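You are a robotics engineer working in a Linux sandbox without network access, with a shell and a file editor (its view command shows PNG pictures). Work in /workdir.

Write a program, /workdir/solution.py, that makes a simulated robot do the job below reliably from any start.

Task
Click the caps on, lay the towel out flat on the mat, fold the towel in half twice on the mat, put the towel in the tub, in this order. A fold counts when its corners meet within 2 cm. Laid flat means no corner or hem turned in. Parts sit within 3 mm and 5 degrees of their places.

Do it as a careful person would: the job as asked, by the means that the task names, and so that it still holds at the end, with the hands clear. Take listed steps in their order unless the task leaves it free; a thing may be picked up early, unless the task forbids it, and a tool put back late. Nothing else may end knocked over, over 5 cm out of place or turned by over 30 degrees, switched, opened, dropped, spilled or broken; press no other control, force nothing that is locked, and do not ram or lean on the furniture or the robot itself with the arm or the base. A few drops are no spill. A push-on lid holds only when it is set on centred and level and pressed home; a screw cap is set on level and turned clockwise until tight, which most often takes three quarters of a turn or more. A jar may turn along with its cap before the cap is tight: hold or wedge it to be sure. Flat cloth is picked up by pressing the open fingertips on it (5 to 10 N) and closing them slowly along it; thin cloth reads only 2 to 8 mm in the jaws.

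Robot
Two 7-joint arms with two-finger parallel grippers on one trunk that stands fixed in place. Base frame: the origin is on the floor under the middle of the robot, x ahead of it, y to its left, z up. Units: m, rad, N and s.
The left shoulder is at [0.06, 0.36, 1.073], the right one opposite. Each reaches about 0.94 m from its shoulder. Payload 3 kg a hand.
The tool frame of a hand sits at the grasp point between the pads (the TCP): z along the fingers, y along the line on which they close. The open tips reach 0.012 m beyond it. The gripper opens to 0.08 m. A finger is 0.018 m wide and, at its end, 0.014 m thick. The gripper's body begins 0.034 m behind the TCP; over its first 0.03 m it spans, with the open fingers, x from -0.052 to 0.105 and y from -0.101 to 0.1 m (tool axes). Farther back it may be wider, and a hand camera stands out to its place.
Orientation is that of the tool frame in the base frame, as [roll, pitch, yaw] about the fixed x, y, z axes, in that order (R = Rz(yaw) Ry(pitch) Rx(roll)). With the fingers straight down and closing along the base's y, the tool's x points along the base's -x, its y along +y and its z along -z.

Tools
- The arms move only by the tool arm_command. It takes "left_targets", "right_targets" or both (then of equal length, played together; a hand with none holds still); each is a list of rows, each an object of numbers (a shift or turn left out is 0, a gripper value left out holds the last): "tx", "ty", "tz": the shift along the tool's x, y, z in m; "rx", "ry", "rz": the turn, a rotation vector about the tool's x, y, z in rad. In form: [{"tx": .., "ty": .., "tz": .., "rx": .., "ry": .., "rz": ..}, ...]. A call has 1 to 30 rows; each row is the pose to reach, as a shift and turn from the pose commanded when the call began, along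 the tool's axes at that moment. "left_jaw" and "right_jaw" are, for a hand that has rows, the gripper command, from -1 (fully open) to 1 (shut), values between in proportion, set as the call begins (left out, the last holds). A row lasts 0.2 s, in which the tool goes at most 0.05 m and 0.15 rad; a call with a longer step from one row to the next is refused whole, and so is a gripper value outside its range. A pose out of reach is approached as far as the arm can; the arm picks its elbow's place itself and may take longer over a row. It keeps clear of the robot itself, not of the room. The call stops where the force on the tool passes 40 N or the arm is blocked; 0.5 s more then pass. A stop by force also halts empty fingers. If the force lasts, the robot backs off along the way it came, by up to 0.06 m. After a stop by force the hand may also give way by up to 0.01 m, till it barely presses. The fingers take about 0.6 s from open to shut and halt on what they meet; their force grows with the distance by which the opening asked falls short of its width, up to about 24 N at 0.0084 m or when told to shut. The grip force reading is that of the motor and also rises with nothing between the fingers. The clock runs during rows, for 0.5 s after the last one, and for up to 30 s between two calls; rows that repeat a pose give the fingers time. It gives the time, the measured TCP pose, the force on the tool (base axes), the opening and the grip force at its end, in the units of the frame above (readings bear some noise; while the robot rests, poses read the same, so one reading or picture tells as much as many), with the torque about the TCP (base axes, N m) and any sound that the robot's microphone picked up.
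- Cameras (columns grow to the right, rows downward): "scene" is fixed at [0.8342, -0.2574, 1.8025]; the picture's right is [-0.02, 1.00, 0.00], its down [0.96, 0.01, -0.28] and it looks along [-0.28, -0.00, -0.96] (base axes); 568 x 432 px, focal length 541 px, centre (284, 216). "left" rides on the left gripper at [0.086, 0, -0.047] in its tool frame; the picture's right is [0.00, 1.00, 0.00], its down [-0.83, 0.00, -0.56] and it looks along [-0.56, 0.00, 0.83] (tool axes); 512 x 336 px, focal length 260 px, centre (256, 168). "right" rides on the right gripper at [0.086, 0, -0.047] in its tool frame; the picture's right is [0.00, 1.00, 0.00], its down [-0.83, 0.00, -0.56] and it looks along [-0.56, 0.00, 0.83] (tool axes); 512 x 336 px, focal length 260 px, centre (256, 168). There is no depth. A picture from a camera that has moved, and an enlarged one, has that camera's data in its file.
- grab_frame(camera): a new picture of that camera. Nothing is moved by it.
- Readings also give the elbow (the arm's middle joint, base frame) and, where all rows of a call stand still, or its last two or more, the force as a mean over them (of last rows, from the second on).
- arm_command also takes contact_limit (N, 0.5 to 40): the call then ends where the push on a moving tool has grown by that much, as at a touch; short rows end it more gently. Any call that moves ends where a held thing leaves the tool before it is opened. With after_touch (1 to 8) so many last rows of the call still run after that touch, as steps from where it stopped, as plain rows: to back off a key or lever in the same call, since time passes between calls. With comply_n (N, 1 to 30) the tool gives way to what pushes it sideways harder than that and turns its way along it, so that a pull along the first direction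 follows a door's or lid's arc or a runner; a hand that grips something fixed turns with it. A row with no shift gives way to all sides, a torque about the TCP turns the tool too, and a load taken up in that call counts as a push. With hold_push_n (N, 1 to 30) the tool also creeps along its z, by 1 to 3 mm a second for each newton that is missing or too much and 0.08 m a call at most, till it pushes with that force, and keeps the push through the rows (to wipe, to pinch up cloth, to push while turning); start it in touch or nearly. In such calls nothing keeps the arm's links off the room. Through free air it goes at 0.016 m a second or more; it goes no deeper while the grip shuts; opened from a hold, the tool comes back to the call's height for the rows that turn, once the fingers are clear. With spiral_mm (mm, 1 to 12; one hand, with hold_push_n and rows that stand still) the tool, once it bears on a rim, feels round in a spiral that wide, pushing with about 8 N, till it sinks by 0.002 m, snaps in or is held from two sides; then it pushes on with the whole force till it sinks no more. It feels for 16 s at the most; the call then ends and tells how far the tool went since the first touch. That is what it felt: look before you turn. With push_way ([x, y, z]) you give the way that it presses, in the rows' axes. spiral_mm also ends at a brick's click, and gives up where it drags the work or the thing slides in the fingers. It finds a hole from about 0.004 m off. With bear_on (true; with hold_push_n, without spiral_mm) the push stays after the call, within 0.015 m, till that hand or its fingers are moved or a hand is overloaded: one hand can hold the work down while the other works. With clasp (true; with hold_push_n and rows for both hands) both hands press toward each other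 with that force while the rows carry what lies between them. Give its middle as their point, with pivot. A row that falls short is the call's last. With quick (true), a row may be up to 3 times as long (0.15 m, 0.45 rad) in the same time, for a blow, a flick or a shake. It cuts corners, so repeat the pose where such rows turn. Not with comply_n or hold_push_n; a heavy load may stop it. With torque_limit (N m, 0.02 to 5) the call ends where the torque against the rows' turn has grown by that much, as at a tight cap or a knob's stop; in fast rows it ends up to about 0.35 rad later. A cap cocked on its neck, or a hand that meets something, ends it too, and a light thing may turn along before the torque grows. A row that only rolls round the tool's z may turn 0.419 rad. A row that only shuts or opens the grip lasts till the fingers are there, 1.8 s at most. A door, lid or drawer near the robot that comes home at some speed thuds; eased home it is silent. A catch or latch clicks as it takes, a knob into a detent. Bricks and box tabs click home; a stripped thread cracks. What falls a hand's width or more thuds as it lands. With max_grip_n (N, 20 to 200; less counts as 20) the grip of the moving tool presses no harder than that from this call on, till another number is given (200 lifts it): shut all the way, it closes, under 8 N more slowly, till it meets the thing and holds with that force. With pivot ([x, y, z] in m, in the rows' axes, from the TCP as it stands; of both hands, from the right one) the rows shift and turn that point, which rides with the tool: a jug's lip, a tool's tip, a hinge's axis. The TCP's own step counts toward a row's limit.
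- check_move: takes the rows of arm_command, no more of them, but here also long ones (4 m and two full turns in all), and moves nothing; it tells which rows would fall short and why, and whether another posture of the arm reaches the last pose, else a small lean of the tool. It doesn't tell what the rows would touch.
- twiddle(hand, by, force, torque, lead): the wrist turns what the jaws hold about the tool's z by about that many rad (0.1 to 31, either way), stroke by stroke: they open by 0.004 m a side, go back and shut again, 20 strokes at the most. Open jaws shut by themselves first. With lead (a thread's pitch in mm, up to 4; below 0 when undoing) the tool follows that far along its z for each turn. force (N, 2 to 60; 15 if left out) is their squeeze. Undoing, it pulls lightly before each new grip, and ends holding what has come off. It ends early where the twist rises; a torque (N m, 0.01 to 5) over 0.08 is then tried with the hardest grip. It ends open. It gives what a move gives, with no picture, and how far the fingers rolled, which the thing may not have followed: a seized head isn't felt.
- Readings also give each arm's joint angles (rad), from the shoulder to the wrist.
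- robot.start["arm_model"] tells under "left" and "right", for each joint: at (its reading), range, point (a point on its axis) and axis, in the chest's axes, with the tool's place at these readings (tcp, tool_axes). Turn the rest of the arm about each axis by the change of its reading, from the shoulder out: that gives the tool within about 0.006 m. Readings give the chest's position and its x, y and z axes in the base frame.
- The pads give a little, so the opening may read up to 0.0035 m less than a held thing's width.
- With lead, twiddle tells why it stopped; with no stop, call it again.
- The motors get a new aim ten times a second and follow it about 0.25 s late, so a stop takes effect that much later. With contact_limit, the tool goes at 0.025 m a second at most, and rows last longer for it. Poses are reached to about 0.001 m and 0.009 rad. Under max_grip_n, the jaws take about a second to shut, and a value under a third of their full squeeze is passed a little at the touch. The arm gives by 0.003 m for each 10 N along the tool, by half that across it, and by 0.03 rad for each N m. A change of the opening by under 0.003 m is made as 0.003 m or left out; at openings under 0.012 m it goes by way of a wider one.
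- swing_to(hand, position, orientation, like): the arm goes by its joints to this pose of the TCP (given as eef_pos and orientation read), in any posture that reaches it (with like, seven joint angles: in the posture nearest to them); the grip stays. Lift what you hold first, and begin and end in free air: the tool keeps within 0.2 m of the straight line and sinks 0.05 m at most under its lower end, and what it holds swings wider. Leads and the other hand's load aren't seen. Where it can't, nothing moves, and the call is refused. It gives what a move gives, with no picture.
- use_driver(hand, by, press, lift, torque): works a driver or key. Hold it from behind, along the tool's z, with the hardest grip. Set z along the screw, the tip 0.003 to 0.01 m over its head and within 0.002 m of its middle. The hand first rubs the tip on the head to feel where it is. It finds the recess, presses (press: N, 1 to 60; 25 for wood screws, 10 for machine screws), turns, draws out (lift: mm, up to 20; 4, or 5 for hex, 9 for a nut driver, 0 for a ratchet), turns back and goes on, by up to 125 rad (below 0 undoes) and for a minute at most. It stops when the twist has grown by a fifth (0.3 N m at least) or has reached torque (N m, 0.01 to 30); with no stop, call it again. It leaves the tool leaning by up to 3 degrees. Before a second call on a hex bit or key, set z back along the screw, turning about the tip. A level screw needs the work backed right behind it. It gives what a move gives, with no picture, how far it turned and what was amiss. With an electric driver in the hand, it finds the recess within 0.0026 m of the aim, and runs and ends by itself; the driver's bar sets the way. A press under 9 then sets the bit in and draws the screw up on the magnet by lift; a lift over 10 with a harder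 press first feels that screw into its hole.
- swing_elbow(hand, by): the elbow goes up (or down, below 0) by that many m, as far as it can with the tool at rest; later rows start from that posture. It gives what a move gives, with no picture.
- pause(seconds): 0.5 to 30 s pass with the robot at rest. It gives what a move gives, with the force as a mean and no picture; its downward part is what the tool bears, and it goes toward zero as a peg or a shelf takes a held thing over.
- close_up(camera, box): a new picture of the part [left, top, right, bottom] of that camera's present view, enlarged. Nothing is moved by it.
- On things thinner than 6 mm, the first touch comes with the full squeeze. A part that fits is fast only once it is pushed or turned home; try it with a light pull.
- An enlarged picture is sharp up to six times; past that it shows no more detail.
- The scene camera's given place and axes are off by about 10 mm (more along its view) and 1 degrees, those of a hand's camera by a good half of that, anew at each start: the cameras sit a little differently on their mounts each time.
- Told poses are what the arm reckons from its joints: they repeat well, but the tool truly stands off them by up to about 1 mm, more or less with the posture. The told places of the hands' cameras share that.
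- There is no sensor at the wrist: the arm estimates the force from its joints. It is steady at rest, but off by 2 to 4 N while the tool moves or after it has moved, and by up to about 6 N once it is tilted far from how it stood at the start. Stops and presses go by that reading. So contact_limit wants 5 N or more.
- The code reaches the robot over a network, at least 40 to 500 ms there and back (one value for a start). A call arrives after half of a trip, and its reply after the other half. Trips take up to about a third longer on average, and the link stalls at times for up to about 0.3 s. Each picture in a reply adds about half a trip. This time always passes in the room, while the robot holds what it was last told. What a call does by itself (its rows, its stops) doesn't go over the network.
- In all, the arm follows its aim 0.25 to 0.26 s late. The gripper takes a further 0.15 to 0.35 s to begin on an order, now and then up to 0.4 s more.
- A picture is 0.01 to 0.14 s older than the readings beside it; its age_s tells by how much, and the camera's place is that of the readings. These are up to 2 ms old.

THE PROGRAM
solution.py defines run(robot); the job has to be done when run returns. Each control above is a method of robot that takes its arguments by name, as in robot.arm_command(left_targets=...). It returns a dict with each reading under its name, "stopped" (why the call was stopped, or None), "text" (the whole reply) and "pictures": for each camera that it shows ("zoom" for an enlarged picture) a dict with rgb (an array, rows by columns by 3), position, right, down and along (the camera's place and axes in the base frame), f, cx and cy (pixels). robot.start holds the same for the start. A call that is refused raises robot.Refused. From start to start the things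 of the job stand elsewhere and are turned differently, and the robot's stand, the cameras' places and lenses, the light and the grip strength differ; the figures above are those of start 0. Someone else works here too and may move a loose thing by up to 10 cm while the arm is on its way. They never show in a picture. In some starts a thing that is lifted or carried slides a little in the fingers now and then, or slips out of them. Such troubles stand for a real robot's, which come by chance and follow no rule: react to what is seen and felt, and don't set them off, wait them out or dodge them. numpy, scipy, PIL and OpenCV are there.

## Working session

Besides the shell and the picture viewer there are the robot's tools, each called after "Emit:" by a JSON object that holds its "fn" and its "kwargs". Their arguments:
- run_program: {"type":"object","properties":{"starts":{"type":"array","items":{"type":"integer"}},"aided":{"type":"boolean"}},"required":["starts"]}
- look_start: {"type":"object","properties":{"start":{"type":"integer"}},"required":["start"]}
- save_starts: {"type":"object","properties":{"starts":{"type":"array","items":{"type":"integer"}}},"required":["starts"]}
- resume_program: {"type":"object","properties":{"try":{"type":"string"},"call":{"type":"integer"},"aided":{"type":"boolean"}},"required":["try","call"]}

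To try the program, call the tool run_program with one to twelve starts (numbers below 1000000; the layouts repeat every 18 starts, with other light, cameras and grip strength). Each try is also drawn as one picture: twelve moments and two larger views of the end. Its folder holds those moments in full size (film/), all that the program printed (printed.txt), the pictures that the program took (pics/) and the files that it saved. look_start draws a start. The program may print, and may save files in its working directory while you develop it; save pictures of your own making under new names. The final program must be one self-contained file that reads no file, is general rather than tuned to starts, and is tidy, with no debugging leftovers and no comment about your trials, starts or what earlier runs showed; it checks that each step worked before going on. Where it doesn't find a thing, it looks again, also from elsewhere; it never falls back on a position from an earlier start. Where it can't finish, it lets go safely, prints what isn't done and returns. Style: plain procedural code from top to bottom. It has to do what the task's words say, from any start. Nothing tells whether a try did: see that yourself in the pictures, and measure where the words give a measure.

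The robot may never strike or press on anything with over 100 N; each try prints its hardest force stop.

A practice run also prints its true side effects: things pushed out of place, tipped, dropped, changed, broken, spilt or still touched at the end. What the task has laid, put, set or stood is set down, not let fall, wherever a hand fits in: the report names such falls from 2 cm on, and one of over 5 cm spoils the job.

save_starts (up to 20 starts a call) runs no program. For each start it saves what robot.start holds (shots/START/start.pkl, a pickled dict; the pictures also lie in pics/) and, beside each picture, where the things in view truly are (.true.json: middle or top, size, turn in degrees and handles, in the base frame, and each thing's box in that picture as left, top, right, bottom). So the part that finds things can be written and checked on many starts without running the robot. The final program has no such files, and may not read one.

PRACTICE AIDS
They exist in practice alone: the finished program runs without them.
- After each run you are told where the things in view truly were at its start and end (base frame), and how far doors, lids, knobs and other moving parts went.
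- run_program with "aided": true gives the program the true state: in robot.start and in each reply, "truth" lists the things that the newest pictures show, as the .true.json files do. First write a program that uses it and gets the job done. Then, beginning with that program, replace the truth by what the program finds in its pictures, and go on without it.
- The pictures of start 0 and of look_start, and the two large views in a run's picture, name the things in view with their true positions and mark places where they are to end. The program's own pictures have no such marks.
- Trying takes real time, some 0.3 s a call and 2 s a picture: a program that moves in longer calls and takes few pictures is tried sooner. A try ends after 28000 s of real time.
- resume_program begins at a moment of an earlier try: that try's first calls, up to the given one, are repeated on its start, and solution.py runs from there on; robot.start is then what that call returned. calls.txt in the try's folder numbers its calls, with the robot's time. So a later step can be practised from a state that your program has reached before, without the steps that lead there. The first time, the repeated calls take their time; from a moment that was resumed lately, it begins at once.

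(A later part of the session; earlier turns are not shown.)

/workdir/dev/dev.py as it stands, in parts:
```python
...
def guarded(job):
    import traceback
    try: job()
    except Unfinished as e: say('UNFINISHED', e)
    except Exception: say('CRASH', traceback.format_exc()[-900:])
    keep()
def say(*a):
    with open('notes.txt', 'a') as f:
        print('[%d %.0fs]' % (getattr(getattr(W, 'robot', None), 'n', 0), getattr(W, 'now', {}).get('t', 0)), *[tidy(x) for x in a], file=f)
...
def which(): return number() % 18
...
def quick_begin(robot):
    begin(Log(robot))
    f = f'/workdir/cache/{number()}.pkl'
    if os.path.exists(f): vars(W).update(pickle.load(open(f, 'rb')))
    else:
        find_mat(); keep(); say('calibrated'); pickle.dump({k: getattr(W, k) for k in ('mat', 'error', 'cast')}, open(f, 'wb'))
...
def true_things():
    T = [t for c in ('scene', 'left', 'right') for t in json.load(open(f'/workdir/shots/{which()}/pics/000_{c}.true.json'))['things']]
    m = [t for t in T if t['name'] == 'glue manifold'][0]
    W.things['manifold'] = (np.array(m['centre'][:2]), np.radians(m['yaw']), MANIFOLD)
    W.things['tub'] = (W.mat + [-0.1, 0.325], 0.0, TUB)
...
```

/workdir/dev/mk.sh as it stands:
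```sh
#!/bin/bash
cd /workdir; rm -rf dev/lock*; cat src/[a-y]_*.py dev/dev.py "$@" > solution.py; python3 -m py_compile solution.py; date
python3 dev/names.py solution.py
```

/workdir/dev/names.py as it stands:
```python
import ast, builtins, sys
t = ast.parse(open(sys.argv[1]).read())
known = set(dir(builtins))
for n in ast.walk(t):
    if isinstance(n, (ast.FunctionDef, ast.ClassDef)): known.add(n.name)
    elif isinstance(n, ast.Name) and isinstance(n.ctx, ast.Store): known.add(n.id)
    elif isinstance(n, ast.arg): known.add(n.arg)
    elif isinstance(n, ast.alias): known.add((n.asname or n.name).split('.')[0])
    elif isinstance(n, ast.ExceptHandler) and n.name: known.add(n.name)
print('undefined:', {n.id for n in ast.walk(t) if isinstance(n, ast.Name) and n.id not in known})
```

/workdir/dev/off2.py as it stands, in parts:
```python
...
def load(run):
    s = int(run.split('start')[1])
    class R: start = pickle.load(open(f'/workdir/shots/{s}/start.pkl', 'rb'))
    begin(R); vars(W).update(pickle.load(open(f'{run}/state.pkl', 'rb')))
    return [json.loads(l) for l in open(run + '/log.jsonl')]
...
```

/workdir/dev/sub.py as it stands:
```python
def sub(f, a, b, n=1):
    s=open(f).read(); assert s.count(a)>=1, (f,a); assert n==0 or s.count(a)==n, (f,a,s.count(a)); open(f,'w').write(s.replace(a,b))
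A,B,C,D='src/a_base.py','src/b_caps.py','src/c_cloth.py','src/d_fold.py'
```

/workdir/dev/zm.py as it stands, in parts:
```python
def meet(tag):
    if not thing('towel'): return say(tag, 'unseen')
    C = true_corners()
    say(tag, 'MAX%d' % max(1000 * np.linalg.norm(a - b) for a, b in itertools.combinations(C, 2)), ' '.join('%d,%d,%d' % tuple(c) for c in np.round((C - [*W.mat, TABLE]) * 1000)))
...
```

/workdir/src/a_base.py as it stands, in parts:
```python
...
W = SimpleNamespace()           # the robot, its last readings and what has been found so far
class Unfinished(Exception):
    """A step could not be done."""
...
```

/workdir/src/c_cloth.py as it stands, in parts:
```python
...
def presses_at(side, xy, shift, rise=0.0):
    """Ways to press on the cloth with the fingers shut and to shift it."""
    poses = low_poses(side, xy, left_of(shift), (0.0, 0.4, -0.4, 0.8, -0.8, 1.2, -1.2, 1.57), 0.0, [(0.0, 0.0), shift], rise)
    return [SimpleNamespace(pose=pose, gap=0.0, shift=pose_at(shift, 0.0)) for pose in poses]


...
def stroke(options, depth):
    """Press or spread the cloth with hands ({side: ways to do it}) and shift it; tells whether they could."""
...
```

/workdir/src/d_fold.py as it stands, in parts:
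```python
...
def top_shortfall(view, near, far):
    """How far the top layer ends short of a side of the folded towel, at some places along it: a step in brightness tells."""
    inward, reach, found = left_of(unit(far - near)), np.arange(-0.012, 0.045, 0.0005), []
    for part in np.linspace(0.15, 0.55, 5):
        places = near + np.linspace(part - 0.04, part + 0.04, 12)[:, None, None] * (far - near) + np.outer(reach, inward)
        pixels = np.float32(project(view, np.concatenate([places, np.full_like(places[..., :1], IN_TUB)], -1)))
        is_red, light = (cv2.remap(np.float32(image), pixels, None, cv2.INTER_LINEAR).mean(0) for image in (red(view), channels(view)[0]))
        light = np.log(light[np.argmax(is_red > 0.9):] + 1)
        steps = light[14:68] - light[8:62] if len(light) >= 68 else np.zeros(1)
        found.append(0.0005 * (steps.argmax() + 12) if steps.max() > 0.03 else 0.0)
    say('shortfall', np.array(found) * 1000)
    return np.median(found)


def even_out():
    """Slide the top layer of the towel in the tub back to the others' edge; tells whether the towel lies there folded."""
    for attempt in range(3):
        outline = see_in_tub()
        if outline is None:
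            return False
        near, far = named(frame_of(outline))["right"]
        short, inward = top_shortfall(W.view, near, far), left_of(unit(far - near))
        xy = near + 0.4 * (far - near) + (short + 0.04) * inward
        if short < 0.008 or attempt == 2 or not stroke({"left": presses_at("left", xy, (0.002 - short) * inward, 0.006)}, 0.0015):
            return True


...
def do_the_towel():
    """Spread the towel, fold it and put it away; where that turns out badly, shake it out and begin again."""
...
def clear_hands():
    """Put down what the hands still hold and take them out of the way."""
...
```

```bash
cd /workdir; cat dev/dev.py; cat dev/brief.py; python3 -c "
import json; print(sorted(map(int,json.load(open('cache/keys.json')).values())) if 0 else list(json.load(open('cache/keys.json')).items())[:3])"; cat dev/keys.py; ls shots
```

```text
# ---------------------------------------------------------------- development only
import time, json, pickle, os
np.set_printoptions(precision=4, suppress=True, linewidth=200)
class Log:
    def __init__(self, robot):
        self.r = robot; self.start = robot.start; self.Refused = robot.Refused; self.n = 0
        self.put('start', {}, robot.start)
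    def put(self, name, kw, r):
        with open('log.jsonl', 'a') as f:
            f.write(json.dumps({'n': self.n, 'call': name, 'kw': kw, 'r': {k: v for k, v in r.items() if k not in ('pictures', 'text')}}, default=lambda o: np.asarray(o).tolist()) + '\n')
        if name == 'swing_to' and abs(np.array(r[kw['hand'] + '_joint angles']) - kw['like']).max() > 0.1: say('POSTURE', np.round(kw['like'], 2), np.round(r[kw['hand'] + '_joint angles'], 2))
        odd = [f'{k}: {v}' for k, v in r.items() if 'reach' in k or 'short' in k]
        if name != 'check_move' and ((r.get('stopped') and 'contact_limit' not in kw) or odd): say('ODD', (r.get('stopped') or '')[11:75], str(odd)[:90] if odd else '')
    def __getattr__(self, name):
        def f(**kw):
            r = getattr(self.r, name)(**kw); self.n += 1; self.put(name, kw, r)
            if r.get('t', 0) > getattr(W, 'cap', 1e9): raise Unfinished('cap')
            return r
        return f
def tidy(x):
    if isinstance(x, SimpleNamespace): return '<' + ' '.join(f'{k}={tidy(v)}' for k, v in vars(x).items()) + '>'
    if isinstance(x, (tuple, list)): return '(' + ','.join(str(tidy(v)) for v in x) + ')'
    if isinstance(x, (bool, np.bool_)): return 'TF'[not x]
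    if isinstance(x, (float, np.floating)): return '%.4g' % x
    if isinstance(x, np.ndarray): return np.round(x, 3)
    return x
def guarded(job):
    import traceback
    try: job()
    except Unfinished as e: say('UNFINISHED', e)
    except Exception: say('CRASH', traceback.format_exc()[-900:])
    keep()
def say(*a):
    with open('notes.txt', 'a') as f:
        print('[%d %.0fs]' % (getattr(getattr(W, 'robot', None), 'n', 0), getattr(W, 'now', {}).get('t', 0)), *[tidy(x) for x in a], file=f)
def thing(name):
    return [t for t in W.now.get('truth', []) if t['name'] == name]
def show(tag, side):
    say(tag, side[0], 'z%.1f' % ((pose_of(side)[2] - 0.752) * 1000), 'F%.1f' % W.now[side + '_contact_force'][2], 'gap%.1f' % (1000 * opening(side)), 'STOP' if W.now.get('stopped') else '')
def own(tag=''):
    t = thing('towel')
    say('true', tag, ' '.join('(%d,%d,%d)' % tuple(c) for c in np.round((np.array(t[0]['own_corners']) - [*W.mat, TABLE]) * 1000)) + ' open %s' % t[0]['lies_open'] if t else None)
def start_key(st): return '%.1f %.3f %.3f %.3f' % (st['pictures']['scene']['f'], *st['pictures']['scene']['position'])
def number():
    return json.load(open('/workdir/cache/keys.json'))[start_key(W.robot.start)]
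def which(): return number() % 18
def keep():
    pickle.dump({k: v for k, v in vars(W).items() if k not in ('robot', 'now', 'view')}, open('state.pkl', 'wb'))
def quick_begin(robot):
    begin(Log(robot))
    f = f'/workdir/cache/{number()}.pkl'
    if os.path.exists(f): vars(W).update(pickle.load(open(f, 'rb')))
    else:
        find_mat(); keep(); say('calibrated'); pickle.dump({k: getattr(W, k) for k in ('mat', 'error', 'cast')}, open(f, 'wb'))
def last():
    return {k: v for k, v in W.last.items() if k != 'pictures'}
NPIC = [0]
def snap(tag, view, outline=None, marks=()):
    "top view with marks; x runs up, y runs left as the robot sees it"
    im = from_above(view, view.rgb, W.mat + [-0.3, -0.3], (0.56, 0.86), MAT_TOP + 0.002, CELL).copy()
    px = lambda p: tuple(int(v) for v in ((np.asarray(p)[:2] - W.mat + 0.3) / CELL)[::-1])
    if outline is not None:
        for p in outline[::4]: cv2.circle(im, px(p), 0, (255, 255, 255), -1)
    for p in marks: cv2.circle(im, px(p), 4, (255, 255, 0), 1)
    im = im[::-1, ::-1].copy()
    t = thing('towel')
    for k, c in enumerate(t[0]['own_corners'] if t else []):
        q = np.array(px(c)); q = (im.shape[1] - 1 - int(q[0]), im.shape[0] - 1 - int(q[1]))
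        cv2.circle(im, q, 2, (0, 255, 255), -1); cv2.putText(im, '%d:%d' % (k, round((c[2] - MAT_TOP) * 1000)), (q[0] + 4, q[1] - 4), 0, 0.45, (0, 255, 255), 1)
    NPIC[0] += 1
    cv2.imwrite('s%02d_%s.jpg' % (NPIC[0], tag), im[..., ::-1])
def brief(corners):
    return ' '.join('(%d,%d:%d)' % (*((c.xy - W.mat) * 1000), c.square * 100) for c in corners)
def resume_begin(robot, run):
    s = int(run.split('start')[1])
    log = Log(robot); now = dict(robot.start)
    first = json.loads(open(f'/workdir/runs/{run}/log.jsonl').readline())['r']
    log.start = pickle.load(open(f'/workdir/shots/{s}/start.pkl', 'rb'))
    begin(log); W.now.update({k: v for k, v in now.items()})
    vars(W).update(pickle.load(open(f'/workdir/runs/{run}/state.pkl', 'rb')))
def peek(tag, side, xy, half=0.05, z=0.745):
    "enlarged picture round a point"
    v = close_look(side, [[xy[0] + a, xy[1] + b, z] for a in (-half, half) for b in (-half, half)], 2)
    NPIC[0] += 1
    cv2.imwrite('s%02d_%s.jpg' % (NPIC[0], tag), v.rgb[..., ::-1])
    return v
def true_corners():
    return np.array(thing('towel')[0]['own_corners'])
def variant():
    for k in range(20):
        try: os.mkdir(f'/workdir/dev/lock{k}'); return k
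        except FileExistsError: pass
def replay(run, numbers):
    L = [json.loads(l) for l in open(f'/workdir/runs/{run}/log.jsonl')]
    for n in numbers:
        if L[n]['call'] not in ('grab_frame', 'close_up'): call(L[n]['call'], **L[n]['kw'])
def true_things():
    T = [t for c in ('scene', 'left', 'right') for t in json.load(open(f'/workdir/shots/{which()}/pics/000_{c}.true.json'))['things']]
    m = [t for t in T if t['name'] == 'glue manifold'][0]
    W.things['manifold'] = (np.array(m['centre'][:2]), np.radians(m['yaw']), MANIFOLD)
    W.things['tub'] = (W.mat + [-0.1, 0.325], 0.0, TUB)
def tcorner(k):
    C = true_corners()[:, :2]
    return C[k], unit(C[k - 2] - C[k])
def tstate(tag, k):
    if not thing('towel'): return say(tag, 'unseen')
    C = true_corners()
    say(tag, 'k%d' % k, 'sides %d %d diag %d z %d' % tuple(1000 * v for v in (*(np.linalg.norm(C[k, :2] - C[(k + j) % 4, :2]) for j in (1, 3, 2)), C[k, 2] - MAT_TOP)), ((C[k, :2] - W.mat) * 1000).round())
import sys, re
for run in sys.argv[1:]:
    out = []
    for l in open(run + '/notes.txt'):
        n, rest = re.match(r'\[(\d+) \d+s\] (.*)', l).groups() if l.startswith('[') else ('', l.strip())
        w = rest.split()
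        if not w: continue
        if w[0] == 'did': out.append(f'{w[1]}@{n}')
        elif w[0] == 'unroll': out.append('U%d' % (1000 * float(w[1])))
        elif w[0] == 'SEEN' and float(w[1]) > 0.6: out.append('c%s/t%d' % (w[1].lstrip('0')[:4], max(map(float, re.findall(r'\[([^\]]*)\]', rest)[1].split()))))
        elif w[0] == 'true' and w[1] == 'FLAT': out.append(f'FLAT@{n}z' + ','.join(re.findall(r',(-?\d+)\)', rest)))
        elif w[0] == 'offset': out.append('o' + w[2])
        elif w[0] == 'hems' and w[1][0] != 'M': out.append('b%d' % (1000 * float(w[2])))
        elif w[0] in ('ridge',): out.append('%s%s' % (w[2], w[5][3:]))
        elif w[0] in ('scooped', 'again') and w[1] in 'lr': out.append('%s%s%s' % (w[0][0].upper(), w[1], w[4][3:]))
        elif w[0] in ('STRIP', 'PACKET') or (w[0] == 'TUB' and w[1][0] != 'M'): out.append('%s(%d,%d,%.2f)' % (w[0][0], 1000 * float(w[1]), 1000 * float(w[2]), float(w[3])))
        elif w[0] in ('FOLD2', 'TUB', 'REGRIP'): out.append(w[0] + w[1][3:])
        elif w[0] in ('FAILED', 'DONE', 'CRASH', 'CARRY', 'REFUSED'): out.append(w[0] + '@' + n)
        elif w[0] == 'NO' and w[1] == 'STROKE': out.append('NOSTROKE')
        elif w[0] == 'UNFINISHED' and w[1] == 'cap': out.append('cap')
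    print(run[5:], ' '.join(out))
[('571.9 0.627 -0.141 1.805', 3), ('459.8 0.691 0.052 1.775', 39), ('593.5 0.349 0.142 2.131', 23)]
import glob, pickle, json
K = {}
for d in glob.glob('/workdir/shots/*/start.pkl'):
    st = pickle.load(open(d, 'rb')); n = int(d.split('/')[-2])
    K['%.1f %.3f %.3f %.3f' % (st['pictures']['scene']['f'], *st['pictures']['scene']['position'])] = n
json.dump(K, open('/workdir/cache/keys.json', 'w')); print(sorted(K.values()))
0
1
10
11
12
13
14
15
16
17
18
19
2
20
21
22
23
24
25
26
27
28
29
3
30
31
32
33
34
35
37
39
4
43
45
5
51
6
7
8
9
```

```bash
cd /workdir; cat dev/t41.py; python3 dev/t41.py 08[069] 2>&1 | tail -40; ls cache
```

```text
import pickle,glob
src=''.join(open(f).read() for f in sorted(glob.glob('/workdir/src/[a-d]_*.py'))); exec(src)
say=lambda *a: print('   ',*a)
import sys
for f in sorted(glob.glob(f'runs/{sys.argv[1]}_*/TUB*.pkl')):
    vars(W).update(pickle.load(open(f.rsplit('/',1)[0]+'/state.pkl','rb')))
    o,C,v=pickle.load(open(f,'rb'))
    if v.camera!='left': continue
    print(f, None if C is None else np.round(1000*(C[C[:,2].argmax(),1]-C[:,1].min())), top_shortfall(v,*named(frame_of(o))['right']))
    shortfall [ 6.  10.   7.   0.   8.5]
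runs/080_start1/TUB12.pkl 4.0 0.007
    shortfall [ 0.   0.   0.  25.5  0. ]
runs/080_start10/TUB12.pkl 0.0 0.0
    shortfall [6. 0. 0. 0. 0.]
runs/080_start17/TUB11.pkl 9.0 0.0
    shortfall [6.5 7.  7.  0.  7. ]
runs/080_start2/TUB14.pkl 8.0 0.007
    shortfall [0. 0. 0. 0. 0.]
runs/080_start4/TUB11.pkl 0.0 0.0
    shortfall [9.  9.  7.5 6.  0. ]
runs/080_start5/TUB12.pkl 15.0 0.0075
    shortfall [15.  13.  11.5 10.   9. ]
runs/086_start11/TUB12.pkl 17.0 0.0115
    shortfall [12.  12.  12.5  0.   0. ]
runs/089_start108/TUB12.pkl 15.0 0.012
    shortfall [13.  12.5 10.5  9.   7. ]
runs/089_start109/TUB12.pkl 15.0 0.0105
    shortfall [12.  13.5 12.  11.5 13.5]
runs/089_start110/TUB18.pkl 14.0 0.012
    shortfall [13.5 13.5 12.5 12.  13.5]
runs/089_start113/TUB13.pkl 16.0 0.0135
    shortfall [14.   0.   9.5  0.   7.5]
runs/089_start118/TUB11.pkl 0.0 0.0075
    shortfall [0. 0. 0. 0. 0.]
runs/089_start120/TUB12.pkl 1.0 0.0
    shortfall [0.  0.  8.  7.  6.5]
runs/089_start123/TUB18.pkl 1.0 0.006500000000000001
    shortfall [11.   9.5 10.5  0.   7. ]
runs/089_start124/TUB11.pkl 14.0 0.0095
0.pkl
1.pkl
10.pkl
11.pkl
12.pkl
13.pkl
14.pkl
15.pkl
17.pkl
2.pkl
21.pkl
25.pkl
27.pkl
3.pkl
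33.pkl
39.pkl
4.pkl
43.pkl
45.pkl
5.pkl
51.pkl
6.pkl
7.pkl
8.pkl
9.pkl
keys.json
```

```bash
cd /workdir; python3 - <<'E'
exec(open('dev/sub.py').read())
sub(D, "    return np.median(found)\n", "    return np.percentile(found, 75)\n")
sub(D, "if short < 0.008 or attempt == 2 or not stroke({\"left\": presses_at(\"left\", xy, (0.002 - short) * inward, 0.006)}, 0.0015):",
       "if short < 0.009 or attempt == 2 or not stroke({\"left\": presses_at(\"left\", xy, -short * inward, 0.006)}, 0.0015):")
E
cat > dev/w4.py <<'E'
def job():
    do_the_towel(); say('DONE'); clear_hands(); meet('END')
def shake_out():
    raise Unfinished('no second round')
def run(robot):
    global TUB_WAY
    quick_begin(robot); true_things(); W.deadline = 1e9; W.cap = 540
    if which() in (1, 5, 6, 11, 7):
        TUB_WAY = ((-0.045,0.19),(-0.045,0.148),(-0.085,0.144),(-0.03,0.128),(0.005,0.10),(0.04,0.055),(0.06,0.022),(0.064,0.012)); say('path C')
    guarded(job)
E
bash dev/mk.sh dev/zm.py dev/w4.py
```

```text
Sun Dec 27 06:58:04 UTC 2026
undefined: set()
```

Emit:
{"fn": "run_program", "kwargs": {"starts": [0,1,2,4,5,6,10,11,17,14,7,9], "aided": true}}

```text
start 0: the program ran to its end; ended at 385 s after 214 calls; force stops 0; side effects: none; picture: runs/090_start0/film.png
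truly, at the start (base frame, m): glue manifold middle [0.608, -0.524, 0.763], turned 174.0 degrees; yellow port cap middle [0.719, -0.497, 0.749], turned -79.0 degrees; yellow port cap middle [0.585, -0.6, 0.749], turned -129.0 degrees; yellow port cap middle [0.468, -0.465, 0.749], turned 120.0 degrees; yellow port cap middle [0.453, -0.558, 0.749], turned -37.0 degrees; towel middle [0.77, 0.027, 0.756], its own corners [[0.745, 0.028, 0.741], [0.714, -0.04, 0.756], [0.729, 0.003, 0.777], [0.832, 0.138, 0.741]], 28% lying open; mat top [0.64, -0.255, 0.741], turned -90.0 degrees; tub middle [0.54, 0.07, 0.765], turned -90.0 degrees; burnt screen middle [0.89, -0.095, 0.765], turned -90.0 degrees; new screen middle [0.875, -0.155, 0.765], turned -90.0 degrees; screen retainer middle [0.92, -0.035, 0.745], turned -90.0 degrees
truly, at the end (base frame, m): glue manifold middle [0.608, -0.524, 0.763], turned 174.0 degrees; yellow port cap middle [0.719, -0.497, 0.749], turned -79.0 degrees; yellow port cap middle [0.585, -0.6, 0.749], turned -129.0 degrees; yellow port cap middle [0.468, -0.465, 0.749], turned 120.0 degrees; yellow port cap middle [0.453, -0.558, 0.749], turned -37.0 degrees; towel middle [0.549, 0.085, 0.751], its own corners [[0.496, -0.005, 0.749], [0.491, -0.002, 0.745], [0.489, 0.005, 0.745], [0.503, 0.023, 0.745]], 26% lying open; mat top [0.64, -0.255, 0.741], turned -90.0 degrees; tub top [0.54, 0.07, 0.744], turned -90.0 degrees; tub middle [0.54, 0.07, 0.765], turned -90.0 degrees

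start 1: the program ran to its end; ended at 372 s after 206 calls; force stops 3, the hardest at 40 N; side effects: none; picture: runs/090_start1/film.png
truly, at the start (base frame, m): glue manifold middle [0.603, -0.413, 0.763], turned -91.0 degrees; yellow port cap middle [0.523, -0.399, 0.749], turned -16.0 degrees; yellow port cap middle [0.415, -0.439, 0.749], turned 48.0 degrees; yellow port cap middle [0.362, -0.449, 0.749], turned -148.0 degrees; yellow port cap middle [0.371, -0.409, 0.749], turned 178.0 degrees; towel middle [0.683, 0.158, 0.756], its own corners [[0.659, 0.152, 0.741], [0.666, 0.093, 0.78], [0.669, 0.089, 0.774], [0.68, 0.276, 0.741]], 28% lying open; mat top [0.54, -0.155, 0.741], turned -90.0 degrees; tub top [0.44, 0.17, 0.744], turned -90.0 degrees; tub middle [0.44, 0.17, 0.765], turned -90.0 degrees; scrap tray middle [0.72, -0.425, 0.755], turned -90.0 degrees; filter bell middle [0.785, -0.295, 0.777], turned -90.0 degrees; black thumb nut middle [0.815, -0.36, 0.749], turned -90.0 degrees; rubber stamp middle [0.49, 0.455, 0.918], turned -90.0 degrees; burnt screen middle [0.79, 0.005, 0.765], turned -90.0 degrees; new screen middle [0.775, -0.055, 0.765], turned -90.0 degrees; test record slip middle [0.375, 0.44, 0.881], its own corners [[0.325, 0.474, 0.88], [0.325, 0.406, 0.881], [0.425, 0.406, 0.88], [0.425, 0.474, 0.88]], 100% lying open
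truly, at the end (base frame, m): glue manifold middle [0.603, -0.413, 0.763], turned -91.0 degrees; yellow port cap middle [0.523, -0.399, 0.749], turned -16.0 degrees; yellow port cap middle [0.415, -0.439, 0.749], turned 48.0 degrees; yellow port cap middle [0.362, -0.449, 0.749], turned -148.0 degrees; yellow port cap middle [0.371, -0.409, 0.749], turned 178.0 degrees; towel middle [0.446, 0.183, 0.748], its own corners [[0.386, 0.121, 0.762], [0.382, 0.103, 0.746], [0.377, 0.106, 0.745], [0.378, 0.121, 0.745]], 26% lying open; mat top [0.54, -0.155, 0.741], turned -90.0 degrees; tub top [0.44, 0.17, 0.744], turned -90.0 degrees; test record slip middle [0.375, 0.44, 0.881], its own corners [[0.325, 0.474, 0.88], [0.325, 0.406, 0.881], [0.425, 0.406, 0.88], [0.425, 0.474, 0.88]], 100% lying open; rubber stamp middle [0.49, 0.455, 0.918], turned -90.0 degrees; scrap tray middle [0.72, -0.425, 0.755], turned -90.0 degrees; tub middle [0.44, 0.17, 0.765], turned -90.0 degrees; filter bell middle [0.785, -0.295, 0.777], turned -90.0 degrees

start 2: the program ran to its end; ended at 442 s after 256 calls; force stops 7, the hardest at 40 N; side effects: none; picture: runs/090_start2/film.png
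truly, at the start (base frame, m): glue manifold middle [0.472, -0.353, 0.764], turned -76.0 degrees; yellow port cap middle [0.345, -0.493, 0.749], turned -166.0 degrees; yellow port cap middle [0.463, -0.461, 0.749], turned 159.0 degrees; yellow port cap middle [0.516, -0.494, 0.749], turned -116.0 degrees; yellow port cap middle [0.598, -0.404, 0.749], turned 155.0 degrees; towel middle [0.661, 0.234, 0.758], its own corners [[0.644, 0.229, 0.741], [0.655, 0.162, 0.757], [0.633, 0.174, 0.763], [0.666, 0.358, 0.741]], 26% lying open; mat top [0.54, -0.155, 0.741], turned -90.0 degrees; tub top [0.44, 0.17, 0.744], turned -90.0 degrees; tub middle [0.44, 0.17, 0.765], turned -90.0 degrees; scrap tray middle [0.72, -0.425, 0.755], turned -90.0 degrees; filter bell middle [0.785, -0.295, 0.777], turned -90.0 degrees
truly, at the end (base frame, m): glue manifold middle [0.473, -0.353, 0.764], turned -74.0 degrees; yellow port cap middle [0.345, -0.493, 0.749], turned -166.0 degrees; yellow port cap middle [0.463, -0.461, 0.749], turned 159.0 degrees; yellow port cap middle [0.516, -0.494, 0.749], turned -116.0 degrees; yellow port cap middle [0.598, -0.404, 0.749], turned 155.0 degrees; towel middle [0.446, 0.176, 0.75], its own corners [[0.377, 0.109, 0.755], [0.382, 0.096, 0.745], [0.374, 0.1, 0.745], [0.379, 0.127, 0.745]], 26% lying open; mat top [0.54, -0.155, 0.741], turned -90.0 degrees; tub top [0.44, 0.17, 0.744], turned -90.0 degrees; test record slip middle [0.375, 0.44, 0.881], its own corners [[0.325, 0.474, 0.88], [0.325, 0.406, 0.881], [0.425, 0.406, 0.88], [0.425, 0.474, 0.88]], 100% lying open; scrap tray middle [0.72, -0.425, 0.755], turned -90.0 degrees; tub middle [0.44, 0.17, 0.765], turned -90.0 degrees; filter bell middle [0.785, -0.295, 0.777],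 turned -90.0 degrees

start 4: the program ran to its end; ended at 375 s after 201 calls; force stops 9, the hardest at 40 N; side effects: none; picture: runs/090_start4/film.png
truly, at the start (base frame, m): glue manifold middle [0.511, -0.686, 0.763], turned -92.0 degrees; yellow port cap middle [0.326, -0.628, 0.749], turned 34.0 degrees; yellow port cap middle [0.4, -0.68, 0.749], turned -173.0 degrees; yellow port cap middle [0.38, -0.747, 0.749], turned 62.0 degrees; yellow port cap middle [0.321, -0.747, 0.749], turned 97.0 degrees; towel middle [0.605, -0.123, 0.755], its own corners [[0.588, -0.118, 0.741], [0.568, -0.193, 0.743], [0.555, -0.166, 0.759], [0.669, -0.017, 0.741]], 28% lying open; mat top [0.49, -0.405, 0.741], turned -90.0 degrees; tub top [0.39, -0.08, 0.744], turned -90.0 degrees; burnt screen middle [0.74, -0.245, 0.765], turned -90.0 degrees; tub middle [0.39, -0.08, 0.765], turned -90.0 degrees; screen retainer middle [0.77, -0.185, 0.745], turned -90.0 degrees; new screen middle [0.725, -0.305, 0.765], turned -90.0 degrees; filter bell middle [0.735, -0.545, 0.777], turned -90.0 degrees; glue filter base middle [0.745, -0.42, 0.803], turned -90.0 degrees; scrap tray middle [0.67, -0.675, 0.755], turned -90.0 degrees
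truly, at the end (base frame, m): glue manifold middle [0.511, -0.686, 0.763], turned -92.0 degrees; yellow port cap middle [0.326, -0.628, 0.749], turned 34.0 degrees; yellow port cap middle [0.4, -0.68, 0.749], turned -173.0 degrees; yellow port cap middle [0.38, -0.747, 0.749], turned 62.0 degrees; yellow port cap middle [0.321, -0.747, 0.749], turned 97.0 degrees; towel middle [0.459, -0.382, 0.744], its own corners [[0.387, -0.518, 0.752], [0.39, -0.523, 0.742], [0.405, -0.231, 0.742], [0.399, -0.243, 0.742]], 48% lying open; mat top [0.49, -0.405, 0.741], turned -90.0 degrees; tub top [0.39, -0.08, 0.744], turned -90.0 degrees; new screen middle [0.725, -0.305, 0.765], turned -90.0 degrees; glue filter base middle [0.745, -0.42, 0.803], turned -90.0 degrees; burnt screen middle [0.74, -0.245, 0.765], turned -90.0 degrees; filter bell middle [0.735, -0.545, 0.777], turned -90.0 degrees; tub middle [0.39, -0.08, 0.765], turned -90.0 degrees; screen retainer middle [0.77, -0.185, 0.745], turned -90.0 degrees; scrap tray middle [0.67, -0.675, 0.755], turned -90.0 degrees; leaflet middle [0.929, -0.405, 0.873], turned -90.0 degrees

start 5: the program ran to its end; ended at 367 s after 212 calls; force stops 3, the hardest at 40 N; side effects: none; picture: runs/090_start5/film.png
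truly, at the start (base frame, m): glue manifold middle [0.558, -0.52, 0.763], turned 146.0 degrees; yellow port cap middle [0.441, -0.486, 0.749], turned 22.0 degrees; yellow port cap middle [0.448, -0.55, 0.749], turned -56.0 degrees; yellow port cap middle [0.367, -0.464, 0.749], turned -34.0 degrees; yellow port cap middle [0.37, -0.515, 0.749], turned 44.0 degrees; towel middle [0.698, 0.085, 0.755], its own corners [[0.678, 0.092, 0.741], [0.652, 0.017, 0.745], [0.658, 0.039, 0.749], [0.776, 0.183, 0.741]], 29% lying open; mat top [0.54, -0.255, 0.741], turned -90.0 degrees; tub top [0.44, 0.07, 0.744], turned -90.0 degrees; new screen middle [0.775, -0.155, 0.765], turned -90.0 degrees; burnt screen middle [0.79, -0.095, 0.765], turned -90.0 degrees; tub middle [0.44, 0.07, 0.765], turned -90.0 degrees; screen retainer middle [0.82, -0.035, 0.745], turned -90.0 degrees; glue filter base middle [0.795, -0.27, 0.803], turned -90.0 degrees; filter bell middle [0.785, -0.395, 0.777], turned -90.0 degrees
truly, at the end (base frame, m): glue manifold middle [0.558, -0.52, 0.763], turned 146.0 degrees; yellow port cap middle [0.441, -0.486, 0.749], turned 22.0 degrees; yellow port cap middle [0.448, -0.55, 0.749], turned -56.0 degrees; yellow port cap middle [0.367, -0.464, 0.749], turned -34.0 degrees; yellow port cap middle [0.37, -0.515, 0.749], turned 44.0 degrees; towel middle [0.445, 0.078, 0.749], its own corners [[0.391, -0.004, 0.75], [0.377, -0.002, 0.746], [0.376, 0.006, 0.745], [0.375, 0.028, 0.745]], 27% lying open; mat top [0.54, -0.255, 0.741], turned -90.0 degrees; tub top [0.44, 0.07, 0.744], turned -90.0 degrees; test record slip middle [0.375, 0.34, 0.881], its own corners [[0.325, 0.374, 0.88], [0.325, 0.306, 0.881], [0.425, 0.306, 0.88], [0.425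, 0.374, 0.88]], 100% lying open; rubber stamp middle [0.49, 0.355, 0.918], turned -90.0 degrees; test record slip middle [0.379, 0.412, 0.881], its own corners [[0.329, 0.446, 0.88], [0.329, 0.378, 0.88], [0.429, 0.378, 0.88], [0.429, 0.446, 0.88]], 100% lying open; ink pad middle [0.485, 0.455, 0.886], turned -88.0 degrees; bronze bush middle [0.59, 0.435, 0.912], slid to 0.0 (shut 0.0, open 0.01); stem guide block middle [0.59, 0.435, 0.895], turned -96.0 degrees; scrap tray middle [0.72, -0.525, 0.755], turned -90.0 degrees; tub middle [0.44, 0.07, 0.765], turned -90.0 degrees
truly, parts that move: bronze bush slides from 0 (shut) to 10 (open) mm: 0 at the start, 0 to 0 on the way, 0 at the end

start 6: the program ran to its end; ended at 476 s after 251 calls; force stops 12, the hardest at 40 N; side effects: none; picture: runs/090_start6/film.png
truly, at the start (base frame, m): glue manifold middle [0.509, -0.645, 0.763], turned -156.0 degrees; yellow port cap middle [0.399, -0.646, 0.749], turned 127.0 degrees; yellow port cap middle [0.591, -0.726, 0.749], turned -78.0 degrees; yellow port cap middle [0.301, -0.748, 0.749], turned 177.0 degrees; yellow port cap middle [0.512, -0.74, 0.749], turned -138.0 degrees; towel middle [0.624, -0.042, 0.755], its own corners [[0.601, -0.036, 0.741], [0.562, -0.103, 0.748], [0.595, -0.05, 0.765], [0.691, 0.048, 0.741]], 28% lying open; mat top [0.49, -0.405, 0.741], turned -90.0 degrees; tub top [0.39, -0.08, 0.744], turned -90.0 degrees; tub middle [0.39, -0.08, 0.765], turned -90.0 degrees; burnt screen middle [0.74, -0.245, 0.765], turned -90.0 degrees; screen retainer middle [0.77, -0.185, 0.745], turned -90.0 degrees; new screen middle [0.725, -0.305, 0.765], turned -90.0 degrees; test record slip middle [0.329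, 0.262, 0.881], its own corners [[0.279, 0.296, 0.88], [0.279, 0.228, 0.88], [0.379, 0.228, 0.88], [0.379, 0.296, 0.88]], 100% lying open
truly, at the end (base frame, m): glue manifold middle [0.509, -0.645, 0.763], turned -156.0 degrees; yellow port cap middle [0.399, -0.646, 0.749], turned 127.0 degrees; yellow port cap middle [0.591, -0.726, 0.749], turned -78.0 degrees; yellow port cap middle [0.512, -0.74, 0.749], turned -138.0 degrees; towel middle [0.404, -0.059, 0.749], its own corners [[0.353, -0.149, 0.752], [0.353, -0.149, 0.745], [0.358, -0.147, 0.745], [0.35, -0.128, 0.745]], 26% lying open; mat top [0.49, -0.405, 0.741], turned -90.0 degrees; tub top [0.39, -0.08, 0.744], turned -90.0 degrees; rubber stamp middle [0.44, 0.205, 0.918], turned -90.0 degrees; test record slip middle [0.325, 0.19, 0.881], its own corners [[0.275, 0.224, 0.88], [0.275, 0.156, 0.881], [0.375, 0.156, 0.88], [0.375, 0.224, 0.88]], 100% lying open; test record slip middle [0.329, 0.262, 0.881], its own corners [[0.279, 0.296, 0.88], [0.279, 0.228, 0.88], [0.379, 0.228, 0.88], [0.379, 0.296, 0.88]], 100% lying open; scrap tray middle [0.67, -0.675, 0.755], turned -90.0 degrees; filter bell middle [0.735, -0.545, 0.777], turned -90.0 degrees; tub middle [0.39, -0.08, 0.765], turned -90.0 degrees; black thumb nut middle [0.765, -0.61, 0.749], turned -90.0 degrees; glue filter base middle [0.745, -0.42, 0.803], turned -90.0 degrees

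start 10: the program ran to its end; ended at 446 s after 231 calls; force stops 0; side effects: none; picture: runs/090_start10/film.png
truly, at the start (base frame, m): glue manifold middle [0.615, -0.501, 0.764], turned -143.0 degrees; yellow port cap middle [0.693, -0.644, 0.749], turned -116.0 degrees; yellow port cap middle [0.513, -0.521, 0.749], turned -1.0 degrees; yellow port cap middle [0.472, -0.533, 0.749], turned -5.0 degrees; yellow port cap middle [0.595, -0.611, 0.749], turned 43.0 degrees; towel middle [0.743, -0.022, 0.755], its own corners [[0.722, -0.019, 0.741], [0.71, -0.094, 0.744], [0.711, -0.079, 0.749], [0.802, 0.087, 0.741]], 29% lying open; mat top [0.64, -0.305, 0.741], turned -90.0 degrees; tub top [0.54, 0.02, 0.744], turned -90.0 degrees; tub middle [0.54, 0.02, 0.765], turned -90.0 degrees; test record slip middle [0.475, 0.29, 0.881], its own corners [[0.425, 0.324, 0.88], [0.425, 0.256, 0.881], [0.525, 0.256, 0.88], [0.525, 0.324, 0.88]], 100% lying open
truly, at the end (base frame, m): glue manifold middle [0.615, -0.501, 0.764], turned -144.0 degrees; yellow port cap middle [0.693, -0.644, 0.749], turned -116.0 degrees; yellow port cap middle [0.513, -0.521, 0.749], turned -1.0 degrees; yellow port cap middle [0.472, -0.533, 0.749], turned -5.0 degrees; yellow port cap middle [0.595, -0.611, 0.749], turned 43.0 degrees; towel middle [0.543, 0.006, 0.748], its own corners [[0.475, -0.064, 0.751], [0.481, -0.076, 0.745], [0.477, -0.074, 0.745], [0.474, -0.054, 0.745]], 27% lying open; mat top [0.64, -0.305, 0.741], turned -90.0 degrees; tub top [0.54, 0.02, 0.744], turned -90.0 degrees; test record slip middle [0.475, 0.29, 0.881], its own corners [[0.425, 0.324, 0.88], [0.425, 0.256, 0.881], [0.525, 0.256, 0.88], [0.525, 0.324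, 0.88]], 100% lying open; tub middle [0.54, 0.02, 0.765], turned -90.0 degrees

start 11: the program ran to its end; ended at 360 s after 210 calls; force stops 1, the hardest at 40 N; side effects: none; picture: runs/090_start11/film.png
truly, at the start (base frame, m): glue manifold middle [0.615, -0.455, 0.763], turned 180.0 degrees; yellow port cap middle [0.508, -0.468, 0.749], turned 63.0 degrees; yellow port cap middle [0.428, -0.509, 0.749], turned -159.0 degrees; yellow port cap middle [0.672, -0.406, 0.749], turned -114.0 degrees; yellow port cap middle [0.582, -0.528, 0.749], turned 164.0 degrees; towel middle [0.732, 0.121, 0.756], its own corners [[0.71, 0.115, 0.741], [0.7, 0.067, 0.757], [0.713, 0.048, 0.754], [0.735, 0.238, 0.741]], 28% lying open; mat top [0.59, -0.205, 0.741], turned -90.0 degrees; tub top [0.49, 0.12, 0.744], turned -90.0 degrees; tub middle [0.49, 0.12, 0.765], turned -90.0 degrees; test record slip middle [0.425, 0.39, 0.881], its own corners [[0.375, 0.424, 0.88], [0.375, 0.356, 0.881], [0.475, 0.356, 0.88], [0.475, 0.424, 0.88]], 100% lying open; scrap tray middle [0.77, -0.475, 0.755], turned -90.0 degrees; filter bell middle [0.835, -0.345, 0.777], turned -90.0 degrees
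truly, at the end (base frame, m): glue manifold middle [0.615, -0.455, 0.763], turned 180.0 degrees; yellow port cap middle [0.508, -0.468, 0.749], turned 63.0 degrees; yellow port cap middle [0.428, -0.509, 0.749], turned -159.0 degrees; yellow port cap middle [0.672, -0.406, 0.749], turned -114.0 degrees; yellow port cap middle [0.582, -0.528, 0.749], turned 164.0 degrees; towel middle [0.502, 0.135, 0.75], its own corners [[0.443, 0.054, 0.747], [0.446, 0.051, 0.746], [0.444, 0.053, 0.745], [0.459, 0.064, 0.745]], 25% lying open; mat top [0.59, -0.205, 0.741], turned -90.0 degrees; tub top [0.49, 0.12, 0.744], turned -90.0 degrees; tub middle [0.49, 0.12, 0.765], turned -90.0 degrees; scrap tray middle [0.77, -0.475, 0.755], turned -90.0 degrees

start 17: the program ran to its end; ended at 354 s after 182 calls; force stops 1, the hardest at 40 N; side effects: none; picture: runs/090_start17/film.png
truly, at the start (base frame, m): glue manifold middle [0.686, -0.446, 0.763], turned -135.0 degrees; yellow port cap middle [0.533, -0.4, 0.749], turned 4.0 degrees; yellow port cap middle [0.457, -0.408, 0.749], turned 148.0 degrees; yellow port cap middle [0.572, -0.359, 0.749], turned -165.0 degrees; yellow port cap middle [0.524, -0.499, 0.749], turned 76.0 degrees; towel middle [0.749, 0.189, 0.756], its own corners [[0.728, 0.186, 0.741], [0.739, 0.105, 0.758], [0.706, 0.155, 0.765], [0.796, 0.308, 0.741]], 28% lying open; mat top [0.64, -0.155, 0.741], turned -90.0 degrees; tub middle [0.54, 0.17, 0.765], turned -90.0 degrees; burnt screen middle [0.89, 0.005, 0.765], turned -90.0 degrees; new screen middle [0.875, -0.055, 0.765], turned -90.0 degrees; screen retainer middle [0.92, 0.065, 0.745], turned -90.0 degrees; glue filter base middle [0.895, -0.17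, 0.803], turned -90.0 degrees; filter bell middle [0.885, -0.295, 0.777], turned -90.0 degrees
truly, at the end (base frame, m): glue manifold middle [0.686, -0.446, 0.763], turned -135.0 degrees; yellow port cap middle [0.533, -0.4, 0.749], turned 4.0 degrees; yellow port cap middle [0.457, -0.408, 0.749], turned 148.0 degrees; yellow port cap middle [0.572, -0.359, 0.749], turned -165.0 degrees; yellow port cap middle [0.524, -0.499, 0.749], turned 76.0 degrees; towel middle [0.563, -0.115, 0.745], its own corners [[0.504, -0.187, 0.75], [0.497, -0.19, 0.744], [0.486, -0.186, 0.743], [0.49, -0.176, 0.742]], 27% lying open; mat top [0.64, -0.155, 0.741], turned -90.0 degrees; tub top [0.54, 0.17, 0.744], turned -90.0 degrees; tub middle [0.54, 0.17, 0.765], turned -90.0 degrees

start 14: the program ran to its end; ended at 427 s after 205 calls; force stops 2, the hardest at 40 N; side effects: none; picture: runs/090_start14/film.png
truly, at the start (base frame, m): glue manifold middle [0.454, -0.49, 0.763], turned 92.0 degrees; yellow port cap middle [0.579, -0.521, 0.749], turned 92.0 degrees; yellow port cap middle [0.635, -0.436, 0.749], turned -162.0 degrees; yellow port cap middle [0.399, -0.492, 0.749], turned 37.0 degrees; yellow port cap middle [0.587, -0.446, 0.749], turned 100.0 degrees; towel middle [0.733, 0.128, 0.758], its own corners [[0.714, 0.118, 0.741], [0.708, 0.055, 0.756], [0.716, 0.069, 0.768], [0.732, 0.246, 0.741]], 26% lying open; mat top [0.59, -0.205, 0.741], turned -90.0 degrees; tub top [0.49, 0.12, 0.744], turned -90.0 degrees; tub middle [0.49, 0.12, 0.765], turned -90.0 degrees
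truly, at the end (base frame, m): glue manifold middle [0.454, -0.49, 0.763], turned 92.0 degrees; yellow port cap middle [0.579, -0.521, 0.749], turned 92.0 degrees; yellow port cap middle [0.635, -0.436, 0.749], turned -162.0 degrees; yellow port cap middle [0.399, -0.492, 0.749], turned 37.0 degrees; yellow port cap middle [0.587, -0.446, 0.749], turned 100.0 degrees; towel middle [0.494, 0.123, 0.75], its own corners [[0.426, 0.049, 0.751], [0.43, 0.041, 0.746], [0.424, 0.05, 0.745], [0.426, 0.07, 0.745]], 27% lying open; mat top [0.59, -0.205, 0.741], turned -90.0 degrees; tub top [0.49, 0.12, 0.744], turned -90.0 degrees; tub middle [0.49, 0.12, 0.765], turned -90.0 degrees; scrap tray middle [0.77, -0.475, 0.755], turned -90.0 degrees

start 7: the program ran to its end; ended at 540 s after 252 calls; force stops 5, the hardest at 40 N; side effects: none; picture: runs/090_start7/film.png
truly, at the start (base frame, m): glue manifold middle [0.682, -0.487, 0.763], turned -94.0 degrees; yellow port cap middle [0.472, -0.45, 0.749], turned -31.0 degrees; yellow port cap middle [0.55, -0.441, 0.749], turned -150.0 degrees; yellow port cap middle [0.617, -0.435, 0.749], turned -75.0 degrees; yellow port cap middle [0.523, -0.486, 0.749], turned 136.0 degrees; towel middle [0.793, 0.158, 0.756], its own corners [[0.77, 0.152, 0.741], [0.761, 0.08, 0.744], [0.744, 0.13, 0.766], [0.835, 0.248, 0.741]], 26% lying open; mat top [0.64, -0.205, 0.741], turned -90.0 degrees; tub top [0.54, 0.12, 0.744], turned -90.0 degrees; tub middle [0.54, 0.12, 0.765], turned -90.0 degrees; scrap tray middle [0.82, -0.475, 0.755], turned -90.0 degrees; test record slip middle [0.475, 0.39, 0.881], its own corners [[0.425, 0.424, 0.88], [0.425, 0.356, 0.881], [0.525, 0.356, 0.88],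 [0.525, 0.424, 0.88]], 100% lying open
truly, at the end (base frame, m): glue manifold middle [0.682, -0.487, 0.763], turned -94.0 degrees; yellow port cap middle [0.472, -0.45, 0.749], turned -31.0 degrees; yellow port cap middle [0.55, -0.441, 0.749], turned -150.0 degrees; yellow port cap middle [0.617, -0.435, 0.749], turned -75.0 degrees; yellow port cap middle [0.523, -0.486, 0.749], turned 136.0 degrees; towel middle [0.598, -0.227, 0.746], its own corners [[0.484, -0.083, 0.742], [0.747, -0.098, 0.742], [0.722, -0.354, 0.742], [0.457, -0.34, 0.75]], 83% lying open; mat top [0.64, -0.205, 0.741], turned -90.0 degrees; tub top [0.54, 0.12, 0.744], turned -90.0 degrees; test record slip middle [0.475, 0.39, 0.881], its own corners [[0.425, 0.424, 0.88], [0.425, 0.356, 0.881], [0.525, 0.356, 0.88], [0.525, 0.424, 0.88]], 100% lying open; tub middle [0.54, 0.12, 0.765], turned -90.0 degrees; new screen middle [0.875, -0.105, 0.765], turned -90.0 degrees; burnt screen middle [0.89, -0.045, 0.765], turned -90.0 degrees; glue filter base middle [0.895, -0.22, 0.803], turned -90.0 degrees

start 9: the program ran to its end; ended at 543 s after 284 calls; force stops 0; side effects: shop towel is still touched; picture: runs/090_start9/film.png
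truly, at the start (base frame, m): glue manifold middle [0.58, -0.519, 0.763], turned -151.0 degrees; yellow port cap middle [0.47, -0.557, 0.749], turned -110.0 degrees; yellow port cap middle [0.372, -0.393, 0.749], turned 66.0 degrees; yellow port cap middle [0.572, -0.432, 0.749], turned -64.0 degrees; yellow port cap middle [0.418, -0.428, 0.749], turned 24.0 degrees; towel middle [0.69, 0.085, 0.755], its own corners [[0.668, 0.085, 0.741], [0.657, 0.012, 0.749], [0.654, 0.031, 0.752], [0.738, 0.179, 0.741]], 27% lying open; mat top [0.59, -0.205, 0.741], turned -90.0 degrees; tub top [0.49, 0.12, 0.744], turned -90.0 degrees; tub middle [0.49, 0.12, 0.765], turned -90.0 degrees; test record slip middle [0.425, 0.39, 0.881], its own corners [[0.375, 0.424, 0.88], [0.375, 0.356, 0.881], [0.475, 0.356, 0.88], [0.475, 0.424, 0.88]], 100% lying open; rubber stamp middle [0.54, 0.405, 0.918], turned -90.0 degrees; test record slip middle [0.429, 0.462, 0.881], its own corners [[0.379, 0.496, 0.88], [0.379, 0.428, 0.88], [0.479, 0.428, 0.88], [0.479, 0.496, 0.88]], 100% lying open
truly, at the end (base frame, m): glue manifold middle [0.58, -0.519, 0.763], turned -151.0 degrees; yellow port cap middle [0.47, -0.557, 0.749], turned -110.0 degrees; yellow port cap middle [0.372, -0.393, 0.749], turned 66.0 degrees; yellow port cap middle [0.572, -0.432, 0.749], turned -64.0 degrees; yellow port cap middle [0.418, -0.428, 0.749], turned 24.0 degrees; towel middle [0.672, 0.023, 0.754], its own corners [[0.694, 0.074, 0.741], [0.692, -0.133, 0.742], [0.641, -0.025, 0.742], [0.709, 0.176, 0.773]], 44% lying open; mat top [0.59, -0.205, 0.741], turned -90.0 degrees; tub top [0.49, 0.12, 0.744], turned -90.0 degrees; screen retainer middle [0.87, 0.015, 0.745], turned -90.0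 degrees; tub middle [0.49, 0.12, 0.765], turned -90.0 degrees; burnt screen middle [0.84, -0.045, 0.765], turned -90.0 degrees; new screen middle [0.825, -0.105, 0.765], turned -90.0 degrees; test record slip middle [0.425, 0.39, 0.881], its own corners [[0.375, 0.424, 0.88], [0.375, 0.356, 0.881], [0.475, 0.356, 0.88], [0.475, 0.424, 0.88]], 100% lying open; glue filter base middle [0.845, -0.22, 0.803], turned -90.0 degrees; test record slip middle [0.429, 0.462, 0.881], its own corners [[0.379, 0.496, 0.88], [0.379, 0.428, 0.88], [0.479, 0.428, 0.88], [0.479, 0.496, 0.88]], 100% lying open; scrap tray middle [0.77, -0.475, 0.755], turned -90.0 degrees
```

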